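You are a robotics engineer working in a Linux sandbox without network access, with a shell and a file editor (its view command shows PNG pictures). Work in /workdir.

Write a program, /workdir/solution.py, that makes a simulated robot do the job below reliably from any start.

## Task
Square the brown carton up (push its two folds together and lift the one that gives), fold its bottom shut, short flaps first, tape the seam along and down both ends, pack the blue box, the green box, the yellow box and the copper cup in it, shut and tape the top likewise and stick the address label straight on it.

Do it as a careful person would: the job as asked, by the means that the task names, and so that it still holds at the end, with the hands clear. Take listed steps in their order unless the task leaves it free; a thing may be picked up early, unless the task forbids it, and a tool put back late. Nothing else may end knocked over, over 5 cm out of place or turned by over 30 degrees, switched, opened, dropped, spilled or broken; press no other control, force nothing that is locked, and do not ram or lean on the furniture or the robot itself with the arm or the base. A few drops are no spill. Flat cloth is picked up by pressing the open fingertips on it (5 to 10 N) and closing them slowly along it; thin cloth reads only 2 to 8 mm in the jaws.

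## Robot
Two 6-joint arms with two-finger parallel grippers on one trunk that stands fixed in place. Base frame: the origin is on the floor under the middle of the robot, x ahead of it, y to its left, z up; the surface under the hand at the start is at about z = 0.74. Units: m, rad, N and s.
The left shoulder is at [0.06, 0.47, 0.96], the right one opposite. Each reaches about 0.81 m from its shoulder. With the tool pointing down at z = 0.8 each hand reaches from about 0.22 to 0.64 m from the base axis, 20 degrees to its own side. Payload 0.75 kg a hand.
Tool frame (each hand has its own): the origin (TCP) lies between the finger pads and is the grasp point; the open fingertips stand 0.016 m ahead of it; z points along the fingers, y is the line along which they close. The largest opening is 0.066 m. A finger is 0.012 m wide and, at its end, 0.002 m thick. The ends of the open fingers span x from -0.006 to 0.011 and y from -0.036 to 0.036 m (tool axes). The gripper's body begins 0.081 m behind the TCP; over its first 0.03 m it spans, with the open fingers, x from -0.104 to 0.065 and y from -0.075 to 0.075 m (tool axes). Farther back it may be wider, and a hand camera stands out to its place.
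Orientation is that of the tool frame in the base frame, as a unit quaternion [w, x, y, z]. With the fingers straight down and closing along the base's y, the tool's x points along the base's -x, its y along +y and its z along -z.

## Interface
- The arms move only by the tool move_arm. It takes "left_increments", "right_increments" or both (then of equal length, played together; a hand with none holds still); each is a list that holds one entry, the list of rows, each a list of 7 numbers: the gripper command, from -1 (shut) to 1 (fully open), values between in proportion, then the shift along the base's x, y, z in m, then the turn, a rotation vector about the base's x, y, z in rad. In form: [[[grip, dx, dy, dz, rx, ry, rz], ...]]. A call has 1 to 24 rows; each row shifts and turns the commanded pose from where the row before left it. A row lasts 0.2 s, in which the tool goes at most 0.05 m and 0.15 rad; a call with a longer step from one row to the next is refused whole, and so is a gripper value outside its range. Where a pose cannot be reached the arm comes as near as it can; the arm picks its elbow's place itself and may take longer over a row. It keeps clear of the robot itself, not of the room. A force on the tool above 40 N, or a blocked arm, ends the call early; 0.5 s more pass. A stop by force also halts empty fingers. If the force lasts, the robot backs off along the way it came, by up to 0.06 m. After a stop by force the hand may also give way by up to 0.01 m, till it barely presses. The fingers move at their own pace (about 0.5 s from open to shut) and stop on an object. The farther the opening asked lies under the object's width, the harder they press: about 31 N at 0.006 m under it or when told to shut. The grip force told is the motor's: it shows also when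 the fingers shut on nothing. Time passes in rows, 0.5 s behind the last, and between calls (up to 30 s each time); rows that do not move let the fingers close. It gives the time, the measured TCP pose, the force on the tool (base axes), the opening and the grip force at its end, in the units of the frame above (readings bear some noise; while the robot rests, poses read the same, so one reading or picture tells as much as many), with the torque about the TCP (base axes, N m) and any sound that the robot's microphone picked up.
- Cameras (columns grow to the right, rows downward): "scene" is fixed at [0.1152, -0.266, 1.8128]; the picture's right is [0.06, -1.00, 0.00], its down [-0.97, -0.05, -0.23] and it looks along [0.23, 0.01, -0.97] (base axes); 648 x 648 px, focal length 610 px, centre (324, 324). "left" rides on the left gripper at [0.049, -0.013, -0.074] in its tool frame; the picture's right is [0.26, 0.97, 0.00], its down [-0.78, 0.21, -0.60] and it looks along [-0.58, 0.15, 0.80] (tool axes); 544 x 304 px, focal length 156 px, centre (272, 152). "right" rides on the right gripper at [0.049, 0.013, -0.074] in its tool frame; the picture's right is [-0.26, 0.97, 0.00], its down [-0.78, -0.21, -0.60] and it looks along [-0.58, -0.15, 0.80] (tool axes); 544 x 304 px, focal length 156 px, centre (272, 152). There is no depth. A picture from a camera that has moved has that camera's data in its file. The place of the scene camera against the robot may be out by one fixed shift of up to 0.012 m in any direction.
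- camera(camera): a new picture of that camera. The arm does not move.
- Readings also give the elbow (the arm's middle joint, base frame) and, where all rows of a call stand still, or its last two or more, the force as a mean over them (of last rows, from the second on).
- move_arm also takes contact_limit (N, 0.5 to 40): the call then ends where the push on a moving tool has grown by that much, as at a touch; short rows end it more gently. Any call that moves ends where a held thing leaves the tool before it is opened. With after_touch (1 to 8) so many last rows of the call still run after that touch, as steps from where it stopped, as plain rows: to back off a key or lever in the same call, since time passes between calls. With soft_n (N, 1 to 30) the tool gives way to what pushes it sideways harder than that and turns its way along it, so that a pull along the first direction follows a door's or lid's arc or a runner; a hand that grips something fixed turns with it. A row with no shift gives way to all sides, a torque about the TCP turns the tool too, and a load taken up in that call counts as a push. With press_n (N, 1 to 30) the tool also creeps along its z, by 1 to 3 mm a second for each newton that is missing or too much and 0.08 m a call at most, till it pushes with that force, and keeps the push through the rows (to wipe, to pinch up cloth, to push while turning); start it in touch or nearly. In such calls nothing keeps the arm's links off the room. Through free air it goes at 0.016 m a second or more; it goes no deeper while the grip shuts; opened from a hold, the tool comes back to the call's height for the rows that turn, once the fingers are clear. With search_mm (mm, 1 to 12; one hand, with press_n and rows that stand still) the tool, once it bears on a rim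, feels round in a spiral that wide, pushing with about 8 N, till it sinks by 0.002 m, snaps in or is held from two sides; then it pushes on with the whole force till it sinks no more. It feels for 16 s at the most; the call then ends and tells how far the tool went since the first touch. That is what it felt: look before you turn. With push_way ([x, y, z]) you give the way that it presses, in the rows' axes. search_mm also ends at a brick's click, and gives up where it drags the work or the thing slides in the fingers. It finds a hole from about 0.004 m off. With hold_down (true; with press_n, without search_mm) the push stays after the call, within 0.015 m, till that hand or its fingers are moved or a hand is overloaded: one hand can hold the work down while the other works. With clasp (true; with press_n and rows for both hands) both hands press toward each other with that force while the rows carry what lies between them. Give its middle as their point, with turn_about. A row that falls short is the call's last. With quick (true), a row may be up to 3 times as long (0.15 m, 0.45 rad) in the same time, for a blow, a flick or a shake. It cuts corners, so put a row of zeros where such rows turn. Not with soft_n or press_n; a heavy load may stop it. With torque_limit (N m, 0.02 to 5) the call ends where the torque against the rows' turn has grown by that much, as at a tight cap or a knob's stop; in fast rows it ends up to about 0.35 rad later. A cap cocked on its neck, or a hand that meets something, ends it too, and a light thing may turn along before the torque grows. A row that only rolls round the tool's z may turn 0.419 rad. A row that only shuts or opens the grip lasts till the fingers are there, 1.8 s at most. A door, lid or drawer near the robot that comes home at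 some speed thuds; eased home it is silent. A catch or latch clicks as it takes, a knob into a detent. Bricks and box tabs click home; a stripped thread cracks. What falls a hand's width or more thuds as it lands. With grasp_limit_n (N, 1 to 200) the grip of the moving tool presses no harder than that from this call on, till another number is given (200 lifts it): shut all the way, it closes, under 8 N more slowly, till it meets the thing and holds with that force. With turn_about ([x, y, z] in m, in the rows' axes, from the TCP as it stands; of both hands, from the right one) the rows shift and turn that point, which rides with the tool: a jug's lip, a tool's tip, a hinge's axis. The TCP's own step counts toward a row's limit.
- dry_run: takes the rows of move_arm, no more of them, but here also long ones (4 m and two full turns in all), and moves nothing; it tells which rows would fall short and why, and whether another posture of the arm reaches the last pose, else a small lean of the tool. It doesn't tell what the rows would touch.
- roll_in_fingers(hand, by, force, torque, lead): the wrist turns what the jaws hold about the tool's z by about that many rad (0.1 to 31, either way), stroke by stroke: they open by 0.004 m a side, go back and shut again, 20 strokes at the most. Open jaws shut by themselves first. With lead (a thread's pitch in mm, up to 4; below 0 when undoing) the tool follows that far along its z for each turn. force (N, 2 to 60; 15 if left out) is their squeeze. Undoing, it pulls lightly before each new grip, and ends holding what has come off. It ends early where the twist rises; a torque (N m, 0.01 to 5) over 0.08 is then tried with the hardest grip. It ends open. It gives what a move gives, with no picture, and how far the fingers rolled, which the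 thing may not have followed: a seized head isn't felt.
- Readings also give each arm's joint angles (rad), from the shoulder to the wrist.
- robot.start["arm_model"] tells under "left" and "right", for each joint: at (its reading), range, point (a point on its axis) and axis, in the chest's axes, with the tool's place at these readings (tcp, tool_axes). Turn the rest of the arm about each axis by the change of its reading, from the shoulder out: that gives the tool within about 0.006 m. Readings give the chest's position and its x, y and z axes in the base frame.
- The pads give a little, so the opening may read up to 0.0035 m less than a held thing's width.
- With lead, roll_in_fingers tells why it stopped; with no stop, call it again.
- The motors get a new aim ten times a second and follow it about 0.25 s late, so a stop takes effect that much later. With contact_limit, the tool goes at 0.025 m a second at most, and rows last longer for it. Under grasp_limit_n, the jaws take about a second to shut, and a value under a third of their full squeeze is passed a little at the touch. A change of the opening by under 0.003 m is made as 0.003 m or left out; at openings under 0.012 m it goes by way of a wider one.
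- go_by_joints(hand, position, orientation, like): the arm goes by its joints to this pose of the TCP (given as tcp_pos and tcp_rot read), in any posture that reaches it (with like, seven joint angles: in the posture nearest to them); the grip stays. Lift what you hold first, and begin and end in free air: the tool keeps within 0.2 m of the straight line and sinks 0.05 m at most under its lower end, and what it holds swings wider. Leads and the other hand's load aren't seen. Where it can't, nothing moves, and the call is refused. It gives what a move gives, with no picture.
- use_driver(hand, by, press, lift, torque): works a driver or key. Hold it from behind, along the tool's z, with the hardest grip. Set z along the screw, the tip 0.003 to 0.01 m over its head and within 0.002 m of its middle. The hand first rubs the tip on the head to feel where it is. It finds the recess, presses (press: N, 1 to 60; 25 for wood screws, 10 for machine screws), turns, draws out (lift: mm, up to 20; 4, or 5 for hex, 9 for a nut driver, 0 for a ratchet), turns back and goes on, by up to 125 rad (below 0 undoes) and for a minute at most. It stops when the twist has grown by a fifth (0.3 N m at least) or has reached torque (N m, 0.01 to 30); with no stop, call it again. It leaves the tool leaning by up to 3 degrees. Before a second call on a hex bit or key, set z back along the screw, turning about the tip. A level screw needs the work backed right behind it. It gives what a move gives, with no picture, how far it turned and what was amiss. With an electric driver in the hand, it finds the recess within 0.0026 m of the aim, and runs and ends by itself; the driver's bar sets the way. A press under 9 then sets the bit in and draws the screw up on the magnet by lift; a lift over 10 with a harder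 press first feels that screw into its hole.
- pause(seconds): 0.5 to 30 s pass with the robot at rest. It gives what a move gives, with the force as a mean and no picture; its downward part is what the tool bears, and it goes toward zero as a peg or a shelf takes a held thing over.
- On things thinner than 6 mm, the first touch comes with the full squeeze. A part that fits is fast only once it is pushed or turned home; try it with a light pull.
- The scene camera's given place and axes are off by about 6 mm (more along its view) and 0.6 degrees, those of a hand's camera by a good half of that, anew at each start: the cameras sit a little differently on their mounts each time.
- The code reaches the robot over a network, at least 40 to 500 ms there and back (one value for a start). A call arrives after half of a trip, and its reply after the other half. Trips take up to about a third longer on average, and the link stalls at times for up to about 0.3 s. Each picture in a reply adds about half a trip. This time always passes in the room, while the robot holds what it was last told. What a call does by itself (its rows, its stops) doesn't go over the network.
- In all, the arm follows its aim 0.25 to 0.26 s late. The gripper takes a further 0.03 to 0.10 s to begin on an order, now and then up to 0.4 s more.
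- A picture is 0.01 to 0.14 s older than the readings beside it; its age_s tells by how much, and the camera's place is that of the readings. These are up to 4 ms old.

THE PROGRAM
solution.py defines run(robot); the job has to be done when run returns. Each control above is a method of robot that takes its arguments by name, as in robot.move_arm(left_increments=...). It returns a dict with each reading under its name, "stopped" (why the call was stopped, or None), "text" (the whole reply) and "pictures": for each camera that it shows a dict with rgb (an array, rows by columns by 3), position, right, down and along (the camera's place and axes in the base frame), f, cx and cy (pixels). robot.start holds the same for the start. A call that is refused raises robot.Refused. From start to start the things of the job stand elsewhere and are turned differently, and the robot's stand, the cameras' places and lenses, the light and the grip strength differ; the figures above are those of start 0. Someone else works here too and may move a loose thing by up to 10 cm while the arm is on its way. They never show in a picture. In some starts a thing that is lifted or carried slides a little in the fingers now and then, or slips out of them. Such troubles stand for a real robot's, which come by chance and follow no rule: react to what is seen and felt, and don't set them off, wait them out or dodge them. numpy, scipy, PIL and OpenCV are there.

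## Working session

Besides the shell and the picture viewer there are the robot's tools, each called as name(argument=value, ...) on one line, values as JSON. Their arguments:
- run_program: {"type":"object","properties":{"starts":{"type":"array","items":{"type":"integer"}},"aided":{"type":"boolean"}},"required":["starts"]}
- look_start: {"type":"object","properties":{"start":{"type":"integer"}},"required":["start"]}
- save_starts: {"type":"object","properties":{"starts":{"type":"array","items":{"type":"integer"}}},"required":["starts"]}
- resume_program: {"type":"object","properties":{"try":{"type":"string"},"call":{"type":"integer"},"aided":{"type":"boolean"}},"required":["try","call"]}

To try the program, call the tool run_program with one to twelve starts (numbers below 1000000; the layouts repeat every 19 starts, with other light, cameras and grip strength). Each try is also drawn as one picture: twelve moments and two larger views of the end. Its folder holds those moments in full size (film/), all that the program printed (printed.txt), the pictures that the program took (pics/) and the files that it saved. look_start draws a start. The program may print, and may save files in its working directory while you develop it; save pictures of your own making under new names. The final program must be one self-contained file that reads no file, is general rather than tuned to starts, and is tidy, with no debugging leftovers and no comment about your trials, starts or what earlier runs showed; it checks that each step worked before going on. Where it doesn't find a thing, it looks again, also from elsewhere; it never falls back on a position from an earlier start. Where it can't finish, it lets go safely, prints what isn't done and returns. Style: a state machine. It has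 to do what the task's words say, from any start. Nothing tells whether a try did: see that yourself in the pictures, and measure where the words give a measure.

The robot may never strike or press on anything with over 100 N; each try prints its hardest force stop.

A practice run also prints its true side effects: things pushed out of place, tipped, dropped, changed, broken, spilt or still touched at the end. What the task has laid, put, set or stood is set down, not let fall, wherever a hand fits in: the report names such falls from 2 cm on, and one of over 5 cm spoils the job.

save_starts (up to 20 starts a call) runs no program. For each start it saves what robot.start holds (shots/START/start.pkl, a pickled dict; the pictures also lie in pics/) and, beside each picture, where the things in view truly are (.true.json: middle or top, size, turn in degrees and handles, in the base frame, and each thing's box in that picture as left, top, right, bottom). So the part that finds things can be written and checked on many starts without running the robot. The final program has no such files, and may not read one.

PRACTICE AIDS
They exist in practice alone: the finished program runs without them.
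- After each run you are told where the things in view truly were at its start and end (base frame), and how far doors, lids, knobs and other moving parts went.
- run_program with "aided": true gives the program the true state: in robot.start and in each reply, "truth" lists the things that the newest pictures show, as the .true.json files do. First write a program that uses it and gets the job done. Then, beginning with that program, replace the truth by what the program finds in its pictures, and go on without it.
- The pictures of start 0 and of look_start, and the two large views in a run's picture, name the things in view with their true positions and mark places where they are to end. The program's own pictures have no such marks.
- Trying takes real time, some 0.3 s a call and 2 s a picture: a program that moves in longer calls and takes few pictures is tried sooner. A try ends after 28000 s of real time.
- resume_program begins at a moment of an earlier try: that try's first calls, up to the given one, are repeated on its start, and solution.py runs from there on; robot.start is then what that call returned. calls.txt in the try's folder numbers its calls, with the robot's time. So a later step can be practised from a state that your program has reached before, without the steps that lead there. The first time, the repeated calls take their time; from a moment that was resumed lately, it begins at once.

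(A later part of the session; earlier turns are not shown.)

```bash
cd /workdir; wc -l src/*.py dev/*.py; cat src/00_head.py src/10_geometry.py
```

```text
    11 src/00_head.py
   126 src/10_geometry.py
   216 src/20_arm.py
   145 src/30_body.py
   193 src/40_things.py
   204 src/45_seeing.py
   173 src/50_bench.py
   119 src/55_items.py
   130 src/58_squaring.py
   116 src/60_turning.py
    38 src/70_packing.py
    24 dev/cal1.py
    30 dev/cal2.py
    13 dev/fitj.py
    71 dev/h.py
  1491 dev/job.py
   775 dev/job_old.py
    34 dev/kin.py
    44 dev/layouts.py
   339 dev/lib.py
    16 dev/t.py
    38 dev/v.py
    34 dev/vis.py
  4380 total
"""Sets up a flat carton, tapes its bottom, packs it, tapes its top and labels it."""
import copy
import itertools
import math
import re
from collections import namedtuple

import cv2
import numpy as np
from scipy.spatial import ConvexHull
from scipy.spatial.transform import Rotation
# ---------------------------------------------------------------- geometry

X, Y, Z = np.eye(3)
TABLE = 0.74
rad, deg = np.radians, np.degrees


def vec(*values):
    return np.array(values, float)


def unit(v):
    return v / np.linalg.norm(v, axis=-1, keepdims=True)


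def flat(v):
    return v * vec(1, 1, 0)


def heading(angle):
    return vec(math.cos(angle), math.sin(angle), 0)


def bearing(v):
    return math.atan2(v[1], v[0])


def wrap(angle, period=2 * math.pi):
    return (angle + period / 2) % period - period / 2


def turn(rotvec):
    return Rotation.from_rotvec(rotvec).as_matrix()


def turn_of(R):
    return Rotation.from_matrix(R).as_rotvec()


def pose(p=(0, 0, 0), R=np.eye(3)):
    T = np.eye(4)
    T[:3, :3], T[:3, 3] = R, p
    return T


def planar(x, y, yaw, z=TABLE):
    return pose((x, y, z), turn(Z * yaw))


def moved(T, shift):
    return pose(T[:3, 3] + shift, T[:3, :3])


def swung(T, point, rotvec):
    """The pose T turned about a point."""
    R = turn(rotvec)
    return pose(point + R @ (T[:3, 3] - point), R @ T[:3, :3])


def apply(T, points):
    return np.asarray(points) @ T[:3, :3].T + T[:3, 3]


def axes(z, x=None, y=None):
    """Orientation with this z axis and its x (or y) axis as near as can be to the given one."""
    z = unit(z)
    x = unit(np.cross(y, z) if x is None else x - z * (x @ z))
    return np.column_stack([x, np.cross(z, x), z])


def leaning(direction, tilt):
    """Tool that points down and, by tilt, along a level direction, its fingers closing level."""
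    s, c = math.sin(tilt), math.cos(tilt)
    return axes(direction * s - Z * c, x=-direction * c - Z * s)


def tips_at(point, R):
    """Tool pose that has the middle between its fingertips at the point."""
    return pose(point - R @ FINGERTIP, R)


def between(A, B, count):
    """count poses in even steps from A (left out) to B."""
    part = np.arange(1, count + 1)[:, None] / count
    out = np.tile(np.eye(4), (count, 1, 1))
    out[:, :3, :3] = turn(part * turn_of(B[:3, :3] @ A[:3, :3].T)) @ A[:3, :3]
    out[:, :3, 3] = A[:3, 3] + part * (B[:3, 3] - A[:3, 3])
    return out


def steps(A, B, pace, spin):
    """How many steps of at most pace (m) and spin (rad) lead from A to B."""
    shift = np.linalg.norm(B[:3, 3] - A[:3, 3])
    angle = math.acos(np.clip((np.sum(A[:3, :3] * B[:3, :3]) - 1) / 2, -1, 1))
    return max(1, math.ceil(max(shift / pace, angle / spin) - 1e-6))


def densify(path, pace=0.025, spin=0.15):
    return np.concatenate([[path[0]]] + [between(A, B, steps(A, B, pace, spin)) for A, B in zip(path, path[1:])])


class Solids:
    """Boxes, each a (pose, half sizes), that distances are measured to."""

    def __init__(self, boxes):
        self.boxes = list(boxes)

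    def __add__(self, boxes):
        return Solids(self.boxes + list(boxes))

    def distance(self, points):
        nearest = np.full(points.shape[:-1], 1.0)
        for T, half in self.boxes:
            out = np.abs((points - T[:3, 3]) @ T[:3, :3]) - half
            gap = np.sqrt((np.maximum(out, 0) ** 2).sum(-1)) + np.minimum(out.max(-1), 0)
            nearest = np.minimum(nearest, gap)
        return nearest

    def gap(self, boxes):
        """Least distance to other boxes, judged by points all through them."""
        points = [apply(T, list(itertools.product(*(np.linspace(-h, h, 2 + int(h / 0.012)) for h in half)))) for T, half in boxes]
        return self.distance(np.concatenate(points)).min()


def placed(T, boxes):
    return [(T @ B, half) for B, half in boxes]
```

```bash
cd /workdir; cat src/20_arm.py src/30_body.py
```

```text
# ---------------------------------------------------------------- arms

SIDES = ("left", "right")
FINGERTIP = vec(0.003, 0, 0.016)
FULL_OPENING = 0.066
JOINT_LOW = vec(-3.054, -1.815, 0.035, -3.054, -1.8326, -3.054)
JOINT_HIGH = vec(3.054, 1.2217, 3.1067, 3.054, 2.199, 3.054)
ELBOW, FOREARM, HAND_LENGTH = vec(0.0596, 0, 0.3), 0.3, 0.2
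UPPER_ARM, ELBOW_SET = math.hypot(ELBOW[0], ELBOW[2]), math.atan2(ELBOW[0], ELBOW[2])

# The hand as balls (x, y, z, radius) in the tool frame; a finger's y counts from its pad.
FINGER_BALLS = np.array([
    (0, .002, .013, .003), (.007, .002, .013, .003), (-.002, .005, 0, .005), (.009, .005, 0, .005),
    (-.008, .011, -.02, .008), (.012, .011, -.02, .008), (-.014, .017, -.045, .011), (.017, .017, -.045, .011),
    (-.009, .017, -.065, .011), (.009, .017, -.065, .011)])
BODY_BALLS = np.array(
    [(x, y, -.086, .013) for x in (-.009, .009) for y in (-.064, -.042, -.02, 0, .02, .042, .064)]
    + [(.025, y, -.097, .006) for y in (-.07, -.035, .035, .07)]
    + [(-.1, y, -.111, .014) for y in (-.01, .01)] + [(-.079, y, -.122, .015) for y in (-.01, .01)]
    + [(-.012, 0, -.115, .026), (-.05, 0, -.124, .014), (0, 0, -.15, .033), (0, 0, -.19, .035)])
FINGER_COUNT = 2 * len(FINGER_BALLS)
Choice = namedtuple("Choice", "score index poses joints")


def best_of(choices):
    return max(filter(None, choices), key=lambda choice: choice.score, default=None)


def about(axis, angles):
    """Rotations about the y (1) or z (2) axis."""
    R = np.zeros(np.shape(angles) + (3, 3))
    i, j = (axis + 1) % 3, (axis + 2) % 3
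    R[..., axis, axis] = 1
    R[..., i, i] = R[..., j, j] = np.cos(angles)
    R[..., j, i] = np.sin(angles)
    R[..., i, j] = -np.sin(angles)
    return R


class Arm:
    """Kinematics, shape and command state of one arm. Poses are true ones, unless they are called read or told."""

    def __init__(self, side):
        self.side = side
        self.sign = 1 if side == "right" else -1
        self.base = self.read_base = pose((0.06, -0.47 * self.sign, 0.96))
        self.offsets = np.zeros(6)
        self.opening = FULL_OPENING
        self.load = np.zeros((0, 4))
        self.read_joints = self.read_pose = self.told = self.aim = None
        self.lead = np.zeros(6)
        self.width = self.force = self.moment = None

    @property
    def shoulder(self):
        return self.base[:3, 3]

    def chain(self, q):
        """Tool pose and elbow for joint angles (..., 6)."""
        q = np.asarray(q)
        upper = self.base[:3, :3] @ about(2, self.sign * q[..., 0]) @ about(1, q[..., 1])
        fore = upper @ about(1, q[..., 2])
        elbow = self.shoulder + upper @ ELBOW
        T = np.zeros(q.shape[:-1] + (4, 4))
        T[..., :3, :3] = fore @ about(2, self.sign * q[..., 3]) @ about(1, q[..., 4]) @ about(2, self.sign * q[..., 5])
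        T[..., :3, 3] = elbow + FOREARM * fore[..., 2] + HAND_LENGTH * T[..., :3, 2]
        T[..., 3, 3] = 1
        return T, elbow

    def forward(self, q):
        return self.chain(q)[0]

    def reading(self, read_joints):
        """The tool pose as the robot reckons it."""
        return self.read_base @ np.linalg.inv(self.base) @ self.forward(read_joints)

    def inverse(self, T, flipped):
        """Joint angles for poses (..., 4, 4) with the wrist bent one way or the other, and the reach to spare."""
        T = np.linalg.inv(self.base) @ T
        wrist = T[..., :3, 3] - HAND_LENGTH * T[..., :3, 2]
        reach = np.linalg.norm(wrist, axis=-1)
        bend = np.arccos(np.clip((reach ** 2 - UPPER_ARM ** 2 - FOREARM ** 2) / (2 * UPPER_ARM * FOREARM), -1, 1))
        swing = np.arctan2(wrist[..., 1], wrist[..., 0])
        pitch = (np.arctan2(np.hypot(wrist[..., 0], wrist[..., 1]), wrist[..., 2]) - ELBOW_SET
                 - np.arctan2(FOREARM * np.sin(bend), UPPER_ARM + FOREARM * np.cos(bend)))
        M = np.swapaxes(about(2, swing) @ about(1, pitch + bend + ELBOW_SET), -1, -2) @ T[..., :3, :3]
        s = -1 if flipped else 1
        q = np.stack([self.sign * swing, pitch, bend + ELBOW_SET,
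                      self.sign * np.arctan2(s * M[..., 1, 2], s * M[..., 0, 2]),
                      s * np.arccos(np.clip(M[..., 2, 2], -1, 1)),
                      self.sign * np.arctan2(s * M[..., 2, 1], -s * M[..., 2, 0])], -1)
        return q, UPPER_ARM + FOREARM - reach

    def follow(self, poses, flipped):
        """Joint paths for pose paths (..., n, 4, 4), and how much room (rad) each keeps to the arm's limits."""
        q, spare = self.inverse(poses, flipped)
        q = np.unwrap(q, axis=-2)
        read = q - self.offsets
        room = np.minimum(np.minimum(read - JOINT_LOW, JOINT_HIGH - read).min(-1), np.abs(read[..., 4]) - 0.15)
        return q, np.minimum(room, (spare - 0.012) * 10).min(-1)

    @property
    def joints(self):
        return self.read_joints + self.offsets

    @property
    def flipped(self):
        return self.read_joints[4] < 0

    def true_pose(self, read_joints, read_pose):
        return self.forward(read_joints + self.offsets) @ np.linalg.inv(self.reading(read_joints)) @ read_pose

    @property
    def pose(self):
        return self.true_pose(self.read_joints, self.read_pose)

    @property
    def tip(self):
        return apply(self.pose, FINGERTIP)

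    def as_read(self, poses):
        """The poses to tell the robot so that the tool truly gets to these."""
        q, _ = self.inverse(poses, self.flipped)
        return self.reading(q - self.offsets) @ np.linalg.inv(self.forward(q)) @ poses

    def hand_balls(self, opening=None):
        half = (self.opening if opening is None else opening) / 2
        finger = FINGER_BALLS + vec(0, half, 0, 0)
        camera = [(.052, .013 * self.sign, -.082, .013), (.032, .008 * self.sign, -.085, .006)]
        return np.vstack([finger, finger * vec(1, -1, 1, 1), BODY_BALLS, camera])

    def balls(self, q, opening=None, loaded=True):
        """Centres (..., n, 3) and radii (n) of the balls that make up hand, load and links; the fingers come first."""
        T, elbow = self.chain(q)
        hand = np.vstack([self.hand_balls(opening), self.load if loaded else self.load[:0]])
        centres = hand[:, :3] @ np.swapaxes(T[..., :3, :3], -1, -2) + T[..., None, :3, 3]
        wrist = T[..., :3, 3] - HAND_LENGTH * T[..., :3, 2]
        links = [wrist + (elbow - wrist) * part for part in np.linspace(0.1, 1, 7)]
        links += [elbow + (self.shoulder - elbow) * part for part in (0.25, 0.5)]
        radii = np.concatenate([hand[:, 3], np.linspace(0.036, 0.055, 7), [0.06, 0.06]])
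        return np.concatenate([centres, np.stack(links, -2)], -2), radii

    def clearance(self, q, solids, opening=None, loaded=True):
        """Least distance between the arm at joint angles (..., 6) and the solids or the table; fingers may come closer."""
        centres, radii = self.balls(q, opening, loaded)
        height = centres[..., 2] - TABLE
        height[..., :FINGER_COUNT] += 0.012
        return (np.minimum(solids.distance(centres), height) - radii).min(-1)

    def boxes(self, q=None):
        """Boxes round the hand and its links, for the other arm to keep clear of."""
        T, elbow = self.chain(self.joints if q is None else q)
        wrist = T[:3, 3] - HAND_LENGTH * T[:3, 2]
        half = self.opening / 2
        parts = [(pose((.003, 0, -.003)), (.013, half + .012, .019)), (pose((0, 0, -.048)), (.027, half + .027, .027)),
                 (pose((.005, 0, -.086)), (.026, .075, .014)), (pose((.045, .013 * self.sign, -.082)), (.02, .012, .012)),
                 (pose((-.07, 0, -.117)), (.045, .022, .022)), (pose((0, 0, -.16)), (.033, .033, .06))]
        parts += [(pose(ball[:3]), ball[3] * np.ones(3)) for ball in self.load]
        links = [(pose((a + b) / 2, axes(b - a, x=Z + 0.01 * X)), (.04, .05, np.linalg.norm(b - a) / 2 + .02))
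                 for a, b in ((wrist, elbow), (elbow, self.shoulder))]
        return placed(T, parts) + links

    def rate(self, paths, solids, opening=None, ways=(False, True)):
        """For pose paths (m, n, 4, 4): scores up to 1 by room in the joints and clearance, and the joint paths."""
        scores, joints = np.full(len(paths), -np.inf), np.zeros(paths.shape[:2] + (6,))
        turned = np.arccos(np.clip(((paths[:, 1:, :3, :3] * paths[:, :-1, :3, :3]).sum((2, 3)) - 1) / 2, -1, 1))
        for flipped in ways:
            q, room = self.follow(paths, flipped)
            smooth = (np.abs(np.diff(q, axis=1)).max(2) - turned).max(1, initial=0) < 0.6
            able = np.flatnonzero((room > 0.08) & smooth)
            gap = self.clearance(q[able], solids, opening, loaded=False).min(1)
            score = np.where(gap > 0.004, np.minimum(np.minimum(room[able] / 0.3, gap / 0.018), 1), -np.inf)
            better = score > scores[able]
            scores[able[better]], joints[able[better]] = score[better], q[able[better]]
        return scores, joints

    def choose(self, paths, costs, solids, opening=None, ways=(False, True)):
        """The path with the best score less cost; None if none will do."""
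        paths = np.array(paths)
        scores, joints = self.rate(paths, solids, opening, ways)
        i = np.argmax(scores - costs)
        return Choice((scores - costs)[i], i, paths[i], joints[i]) if np.isfinite((scores - costs)[i]) else None

    def hand_gap(self, poses, solids, opening=None):
        """Least distance between the solids and the hand, its fingers' ends left out, at poses (..., 4, 4)."""
        hand = self.hand_balls(opening)
        hand = hand[hand[:, 2] < -0.03]
        centres = hand[:, :3] @ np.swapaxes(poses[..., :3, :3], -1, -2) + poses[..., None, :3, 3]
        return (solids.distance(centres) - hand[:, 3]).min(-1)

    def route(self, goal, solids):
        """Joint waypoints from here to the goal that keep clear of the solids, or None."""
        start = self.joints
        ends = np.minimum(self.clearance(np.array([start, goal]), solids) - 0.002, 0.025)

        def free(a, b):
            q = np.linspace(a, b, 2 + int(np.abs(b - a).max() / 0.04))
            away = [np.linalg.norm(self.forward(q)[:, :3, 3] - self.forward(end)[:3, 3], axis=1) for end in (start, goal)]
            need = np.minimum(np.minimum(ends[0] + 0.15 * away[0], ends[1] + 0.15 * away[1]), 0.025)
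            return (self.clearance(q, solids) >= need).all()

        def raised(q, height):
            return q - vec(0, height / 0.45, 0, 0, 0, 0)

        options = [[goal]] + [[raised(start, a), raised(goal, b), goal]
                              for a, b in ((.08, .08), (.2, .08), (.08, .2), (.2, .2), (.35, .35))]
        chance = np.random.default_rng(0)
        for _ in range(150):
            one, two = (raised(start + (goal - start) * part, chance.uniform(0, 0.3)) + chance.normal(0, 0.25, 6)
                        for part in (chance.uniform(0, 0.4), chance.uniform(0.6, 1)))
            options.append([one, two, goal])
        for option in options:
            option = [np.clip(q, JOINT_LOW + 0.12, JOINT_HIGH - 0.12) for q in option[:-1]] + [goal]
            if all(free(a, b) for a, b in zip([start] + option, option)):
                return option
        return None
# ---------------------------------------------------------------- motion


class Setback(Exception):
    """A step did not go as planned; the state machine looks again and retries."""


class Body:
    """Moves the two arms and corrects for their sag by the readings."""

    def __init__(self, robot):
        self.robot = robot
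        self.left, self.right = Arm("left"), Arm("right")
        self.arms = (self.left, self.right)
        self.heard = []
        self.note(robot.start)
        self.rebase(*self.arms)

    def note(self, reply):
        for arm in self.arms:
            if arm.side + "_tcp_pos" not in reply:
                continue
            w, x, y, z = reply[arm.side + "_tcp_rot"]
            arm.read_pose = pose(reply[arm.side + "_tcp_pos"], Rotation.from_quat([x, y, z, w]).as_matrix())
            arm.read_joints = np.delete(np.array(reply[arm.side + "_joint angles"], float), 2)
            arm.width = reply[arm.side + "_grip_width"]
            arm.force = np.array(reply[arm.side + "_wrist_force"])
            arm.moment = np.array(reply[arm.side + "_moment"])
        for line in reply.get("text", "").splitlines():
            if line.startswith("heard"):
                self.heard += re.findall(r"\w+", line)[1:]

    def call(self, control, **arguments):
        reply = getattr(self.robot, control)(**arguments)
        self.note(reply)
        return reply

    def other(self, arm):
        return self.right if arm is self.left else self.left

    @staticmethod
    def rebase(*arms):
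        """Take the measured pose as the one that was asked for."""
        for arm in arms:
            arm.told, arm.aim, arm.lead = arm.read_pose, arm.pose, np.zeros(6)

    @staticmethod
    def row(arm, shift=np.zeros(3), spin=np.zeros(3)):
        return [float(value) for value in (2 * arm.opening / FULL_OPENING - 1, *shift, *spin)]

    def play(self, tracks, **options):
        """Lead the arms through equally many poses each. False if the robot ended it early."""
        rows = {}
        for arm, poses in tracks.items():
            told = arm.as_read(poses)
            told[:, :3, 3] += arm.lead[:3]
            told[:, :3, :3] = turn(arm.lead[3:]) @ told[:, :3, :3]
            before = np.concatenate([[arm.told], told[:-1]])
            rows[arm] = np.hstack([told[:, :3, 3] - before[:, :3, 3],
                                   turn_of(told[:, :3, :3] @ np.swapaxes(before[:, :3, :3], 1, 2))])
            arm.told, arm.aim = told[-1], poses[-1]
        parts = np.ceil(np.max([np.maximum(np.linalg.norm(r[:, :3], axis=1) / 0.048, np.linalg.norm(r[:, 3:], axis=1) / 0.145)
                                for r in rows.values()], 0) + 1e-9).astype(int)
        rows = {arm: np.repeat(r / parts[:, None], parts, 0) for arm, r in rows.items()}
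        for first in range(0, parts.sum(), 24):
            reply = self.call("move_arm", **options, **{
                arm.side + "_increments": [[self.row(arm, r[:3], r[3:]) for r in all_rows[first:first + 24]]]
                for arm, all_rows in rows.items()})
            if reply["stopped"] or "out of reach" in reply["text"]:
                self.rebase(*tracks)
                return False
        return True

    def move(self, goals, pace=0.02, spin=0.1, fix=0, within=0.001, loose=None, **options):
        """Move arms together through their waypoints, then correct them up to fix times, but not along loose."""
        paths = {arm: [arm.aim] + (list(goal) if isinstance(goal, list) else [goal]) for arm, goal in goals.items()}
        legs = range(len(next(iter(paths.values()))) - 1)
        counts = [max(steps(path[i], path[i + 1], pace, spin) for path in paths.values()) for i in legs]
        tracks = {arm: np.concatenate([between(path[i], path[i + 1], counts[i]) for i in legs])
                  for arm, path in paths.items()}
        if not self.play(tracks, **options):
            return False
        for _ in range(fix):
            off = []
            for arm in goals:
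                shift, angle = arm.aim[:3, 3] - arm.pose[:3, 3], turn_of(arm.aim[:3, :3] @ arm.pose[:3, :3].T)
                if loose is not None:
                    shift -= loose * (shift @ loose)
                if np.linalg.norm(shift) > within or np.linalg.norm(angle) > 0.02:
                    arm.lead = arm.lead + np.r_[shift, angle * (np.linalg.norm(angle) > 0.012)]
                    arm.lead[:3] *= min(1, 0.045 / np.linalg.norm(arm.lead[:3]).clip(1e-9))
                    off.append(arm)
            if off and not self.play({arm: arm.aim[None] for arm in off}):
                return False
        return True

    def go(self, goals, **options):
        """A move that has to run to its end."""
        if not self.move(goals, **options):
            raise Setback("a move was stopped")

    def shift(self, shifts, **options):
        return self.move({arm: moved(arm.aim, shift) for arm, shift in shifts.items()}, **options)

    def grip(self, arm, opening, **options):
        arm.opening = opening
        self.play({arm: np.tile(arm.aim, (3, 1, 1))}, **options)

    def press(self, arm, way, force, goals=(), wait=4, pace=0.003, **options):
        """Push along way with a steady force, for wait rows at rest and then on through the goals."""
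        poses = np.concatenate([np.tile(arm.aim, (wait, 1, 1)), densify([arm.aim, *goals], pace, 0.04)[1:]])
        done = self.play({arm: poses}, press_n=force, push_way=[float(value) for value in way], **options)
        self.rebase(arm)
        return done

    def reach(self, arm, choice, opening, solids):
        """Go through free air to the first pose of a chosen path."""
        self.grip(arm, opening)
        self.travel(arm, choice.joints[0], solids)
        self.go({arm: choice.poses[0]}, fix=1, within=0.003)

    def travel(self, arm, goal, solids):
        """Go through free air to the joint angles goal."""
        route = arm.route(goal, solids + self.other(arm).boxes())
        if route is None:
            raise Setback(f"no free way for the {arm.side} arm")
        for a, b in zip([arm.joints] + route, route):
            tool = arm.forward(np.linspace(a, b, 9))[:, :3, 3]
            bow = np.linalg.norm(tool - np.linspace(tool[0], tool[-1], 9), axis=1).max()
            for q in np.linspace(a, b, 2 + int(math.sqrt(bow / 0.02)))[1:]:
                self.go_by_joints(arm, q)

    def go_by_joints(self, arm, q):
        read = q - arm.offsets
        T = arm.reading(read)
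        try:
            reply = self.call("go_by_joints", hand=arm.side, position=T[:3, 3].tolist(),
                              orientation=np.roll(Rotation.from_matrix(T[:3, :3]).as_quat(), 1).tolist(),
                              like=np.insert(read, 2, 0).tolist())
        except self.robot.Refused as refusal:
            raise Setback(f"the {arm.side} arm refused a move: {refusal}")
        arm.told, arm.aim, arm.lead = T, arm.forward(q), np.zeros(6)
        if reply["stopped"]:
            self.rebase(arm)
            raise Setback(f"the {arm.side} arm was stopped on its way")
```

```bash
cd /workdir; cat src/40_things.py
```

```text
# ---------------------------------------------------------------- things

# A colour: its bounds in hue, saturation and brightness (the table has 1), and the mix of red, green and blue
# that drops at the edge of something that has it.
Tint = namedtuple("Tint", "low high mix")
BROWN = Tint((18, 0.22, 0.12), (42, 1, 2), (1, 0, -1))
ORANGE = Tint((20, 0.55, 0.15), (42, 1, 2), (1, 0, -1))
COPPER = Tint((2, 0.2, 0.2), (27, 1, 2), (1.5, -1, -0.5))
RED = Tint((-20, 0.45, 0.2), (12, 1, 2), (1, -1, 0))
YELLOW = Tint((41, 0.35, 0.25), (62, 1, 2), (0.5, 0.5, -1))
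GREEN = Tint((85, 0.18, 0.15), (165, 1, 2), (-1, 2, -1))
BLUE = Tint((190, 0.3, 0.15), (235, 1, 2), (-1, 0, 1))
WHITE = Tint((-60, 0, 0.68), (300, 0.16, 2), (0.3, 0.3, 0.3))
DARK = Tint((-60, 0, 0), (300, 0.33, 0.5), (-0.3, -0.3, -0.3))

# What a thing looks like is given in parts: a unit shape, the matrix that sizes and places it, and a colour.
Part = namedtuple("Part", "hull M tint")
CUBE = ConvexHull(list(itertools.product((1, -1), repeat=3)))
DRUM, BOWL = (ConvexHull([heading(angle) * (1 if z > 0 else foot) + Z * z for angle in rad(np.arange(0, 360, 15)) for z in (1, -1)])
              for foot in (1, 0.82))


def part(T, half, tint=None, hull=CUBE):
    return Part(hull, T * np.append(half, 1), tint)


def corners(boxes):
    return np.concatenate([apply(T, CUBE.points * half) for T, half in boxes])


ROBOT_PLATE = (pose((-0.12, 0, 0.733)), (0.3, 0.6, 0.1))


class Thing:
    """Something that stands on the table, as a box with x along its length. T is None till it has been seen."""

    yaws, least_match = range(0, 180, 10), 0.12

    def __init__(self, name, size, tint=None, round_=False):
        self.name, self.half, self.tint, self.round = name, np.array(size) / 2, tint, round_
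        self.T = None

    def at(self, x, y, yaw, floor=TABLE):
        return planar(x, y, yaw, floor + self.half[2])

    def guesses(self, x, y):
        """The poses that a search for it tries at a place."""
        return [self.at(x, y, yaw) for yaw in rad(self.yaws)]

    def boxes(self):
        return [(self.T, self.half)]

    def parts(self):
        return [part(self.T, self.half, self.tint, BOWL if self.round else CUBE)]


def make_items():
    return [Thing("green box", (0.07, 0.052, 0.028), GREEN), Thing("yellow box", (0.06, 0.036, 0.024), YELLOW),
            Thing("blue box", (0.105, 0.042, 0.032), BLUE), Thing("copper cup", (0.052, 0.052, 0.042), COPPER, round_=True)]


LABEL_HALF = vec(0.057, 0.038, 0.0002)


class Feeder(Thing):
    """The label feeder; the label lies on top and stands out over its edge along x."""

    yaws, least_match = range(100, 260, 8), 0.5

    def __init__(self):
        super().__init__("label feeder", (0.118, 0.12, 0.075), DARK)

    @property
    def label(self):
        return self.T @ pose((0.026, 0, self.half[2]))

    def parts(self):
        return [part(self.T @ pose((-0.004, 0, 0)), (0.054, 0.0595, self.half[2]), DARK), part(self.label, LABEL_HALF, WHITE)]


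HANDLE, ROLL, ROLLER = vec(-0.0885, -0.0163, 0), vec(0.037, 0.0085, 0), vec(0.1415, -0.0505, 0)
HANDLE_HALF, ROLL_HALF, ROLLER_HALF = vec(0.0645, 0.01, 0.0145), vec(0.054, 0.054, 0.024), vec(0.012, 0.012, 0.026)


class Gun(Thing):
    """The tape gun; x points from its handle to its nose and z along the roll's axis."""

    yaws, least_match = range(-90, 90, 5), 0.6

    def __init__(self):
        super().__init__("tape gun", (0.307, 0.125, 0.058))

    def boxes(self):
        return placed(self.T, [(pose(HANDLE), HANDLE_HALF), (pose(ROLL), ROLL_HALF + Z * 0.005),
                               (pose((0.12, -0.035, 0)), vec(0.034, 0.028, 0.029))])

    def parts(self):
        return [part(self.T @ pose(HANDLE), HANDLE_HALF, RED), part(self.T @ pose(ROLL), ROLL_HALF, ORANGE, DRUM)]


class Leaflet(Thing):
    """The leaning leaflet, known by its two lowest pictures; its frame is in the middle of its foot."""

    yaws, least_match = range(-12, 13, 3), 0.25
    SHEET = pose(R=turn(Y * rad(24)))

    def __init__(self):
        super().__init__("leaflet", (0, 0.42, 0))

    def boxes(self):
        return [(self.T @ self.SHEET @ pose((0.05, 0, 0.15)), vec(0.055, 0.215, 0.155))]

    def parts(self):
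        return [part(self.T @ self.SHEET @ pose((0, y, 0.051)), (0.001, 0.047, 0.035), BROWN) for y in (0.102, -0.1)]


FINGER_END = ConvexHull([(x, y, z) for z, xs, ys in ((0.016, (-0.0026, 0.0075), (0.0006, 0.0024)),
                                                     (-0.012, (-0.0078, 0.0135), (0.0006, 0.0135))) for x in xs for y in ys])


class Fingers:
    """The ends of a hand's fingers as they stand now."""

    def __init__(self, arm):
        self.ends = [part(arm.pose @ pose(Y * side * arm.width / 2), (1, side, 1), DARK, FINGER_END) for side in (1, -1)]

    def parts(self):
        return self.ends


CARD, FLAP = 0.0034, 0.075
INNER_LENGTH, INNER_WIDTH = 0.22, 0.15
HALF_LENGTH, HALF_WIDTH, HALF_HEIGHT = INNER_LENGTH / 2 + CARD, INNER_WIDTH / 2 + CARD, 0.05
SHORT_HINGE, LONG_HINGE = vec(0.112, 0, 0.0475), vec(0, 0.0765, 0.0515)
BOTTOM, TOP = 1, -1
FLAPS = list(itertools.product((BOTTOM, TOP), (1, -1)))
FLAT, SQUARE = rad(2), rad(90)
# How the carton rests: its roll about the seam, and the height of its middle over the table.
BOTTOM_UP, ON_FRONT, UPRIGHT, ON_BACK = (0, 0.1265), (90, HALF_WIDTH), (180, 0.052), (-90, HALF_WIDTH)


def resting(x, y, yaw, way):
    roll, height = way
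    return planar(x, y, yaw, TABLE + height) @ pose(R=turn(X * rad(roll)))


class Carton:
    """Its frame has x along the seam, y from the front wall to the back wall and z towards the bottom.
    The front wall keeps its place in that frame when the angle at the corners changes."""

    name, least_match = "carton", 0.4

    def __init__(self, T=None, angle=SQUARE):
        self.T, self.angle, self.ways, self.rigid = T, angle, [ON_FRONT], False
        self.short = dict.fromkeys(FLAPS, 0.0)
        self.long = dict.fromkeys(FLAPS, 0.0)

    def guesses(self, x, y):
        if self.angle < rad(20):
            return [resting(x, y, yaw, ON_FRONT) for yaw in rad(range(-160, -20, 4))]
        return [resting(x, y, yaw, way) for way in self.ways for yaw in rad(range(-180, 180, 10))]

    def wall(self, long, side):
        """Frame in the middle of a wall, with x along it and y out of the carton."""
        across = heading(self.angle)
        middle = (across - Y) * INNER_WIDTH / 2 + side * (across * INNER_WIDTH if long else X * INNER_LENGTH) / 2
        out = side * (Y if long else np.cross(across, Z))
        return pose(middle + out * CARD / 2, axes(Z, y=out))

    def flap(self, long, end, side):
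        """Frame in the middle of a flap's hinge, with x along it and z towards its free edge."""
        angle, hinge = (self.long[end, side], LONG_HINGE) if long else (self.short[end, side], SHORT_HINGE)
        return self.wall(long, side) @ pose(Z * hinge[2] * end, turn(X * (angle if end == BOTTOM else math.pi - angle)))

    def shape(self):
        """Walls and flaps as boxes in the carton's frame."""
        boxes = []
        for long, side in itertools.product((True, False), (1, -1)):
            half = (INNER_LENGTH if long else INNER_WIDTH) / 2
            boxes.append((self.wall(long, side), vec(half, CARD / 2, HALF_HEIGHT)))
            boxes += [(self.flap(long, end, side) @ pose(Z * FLAP / 2), vec(half - 0.002, CARD / 2, FLAP / 2)) for end in (BOTTOM, TOP)]
        return boxes

    def boxes(self):
        return placed(self.T, self.shape())

    def parts(self):
        return [part(T, half, BROWN) for T, half in self.boxes()]

    def as_if(self, T=None, angle=None):
        other = copy.deepcopy(self)
        other.T, other.angle = self.T if T is None else T, angle or self.angle
        return other
```

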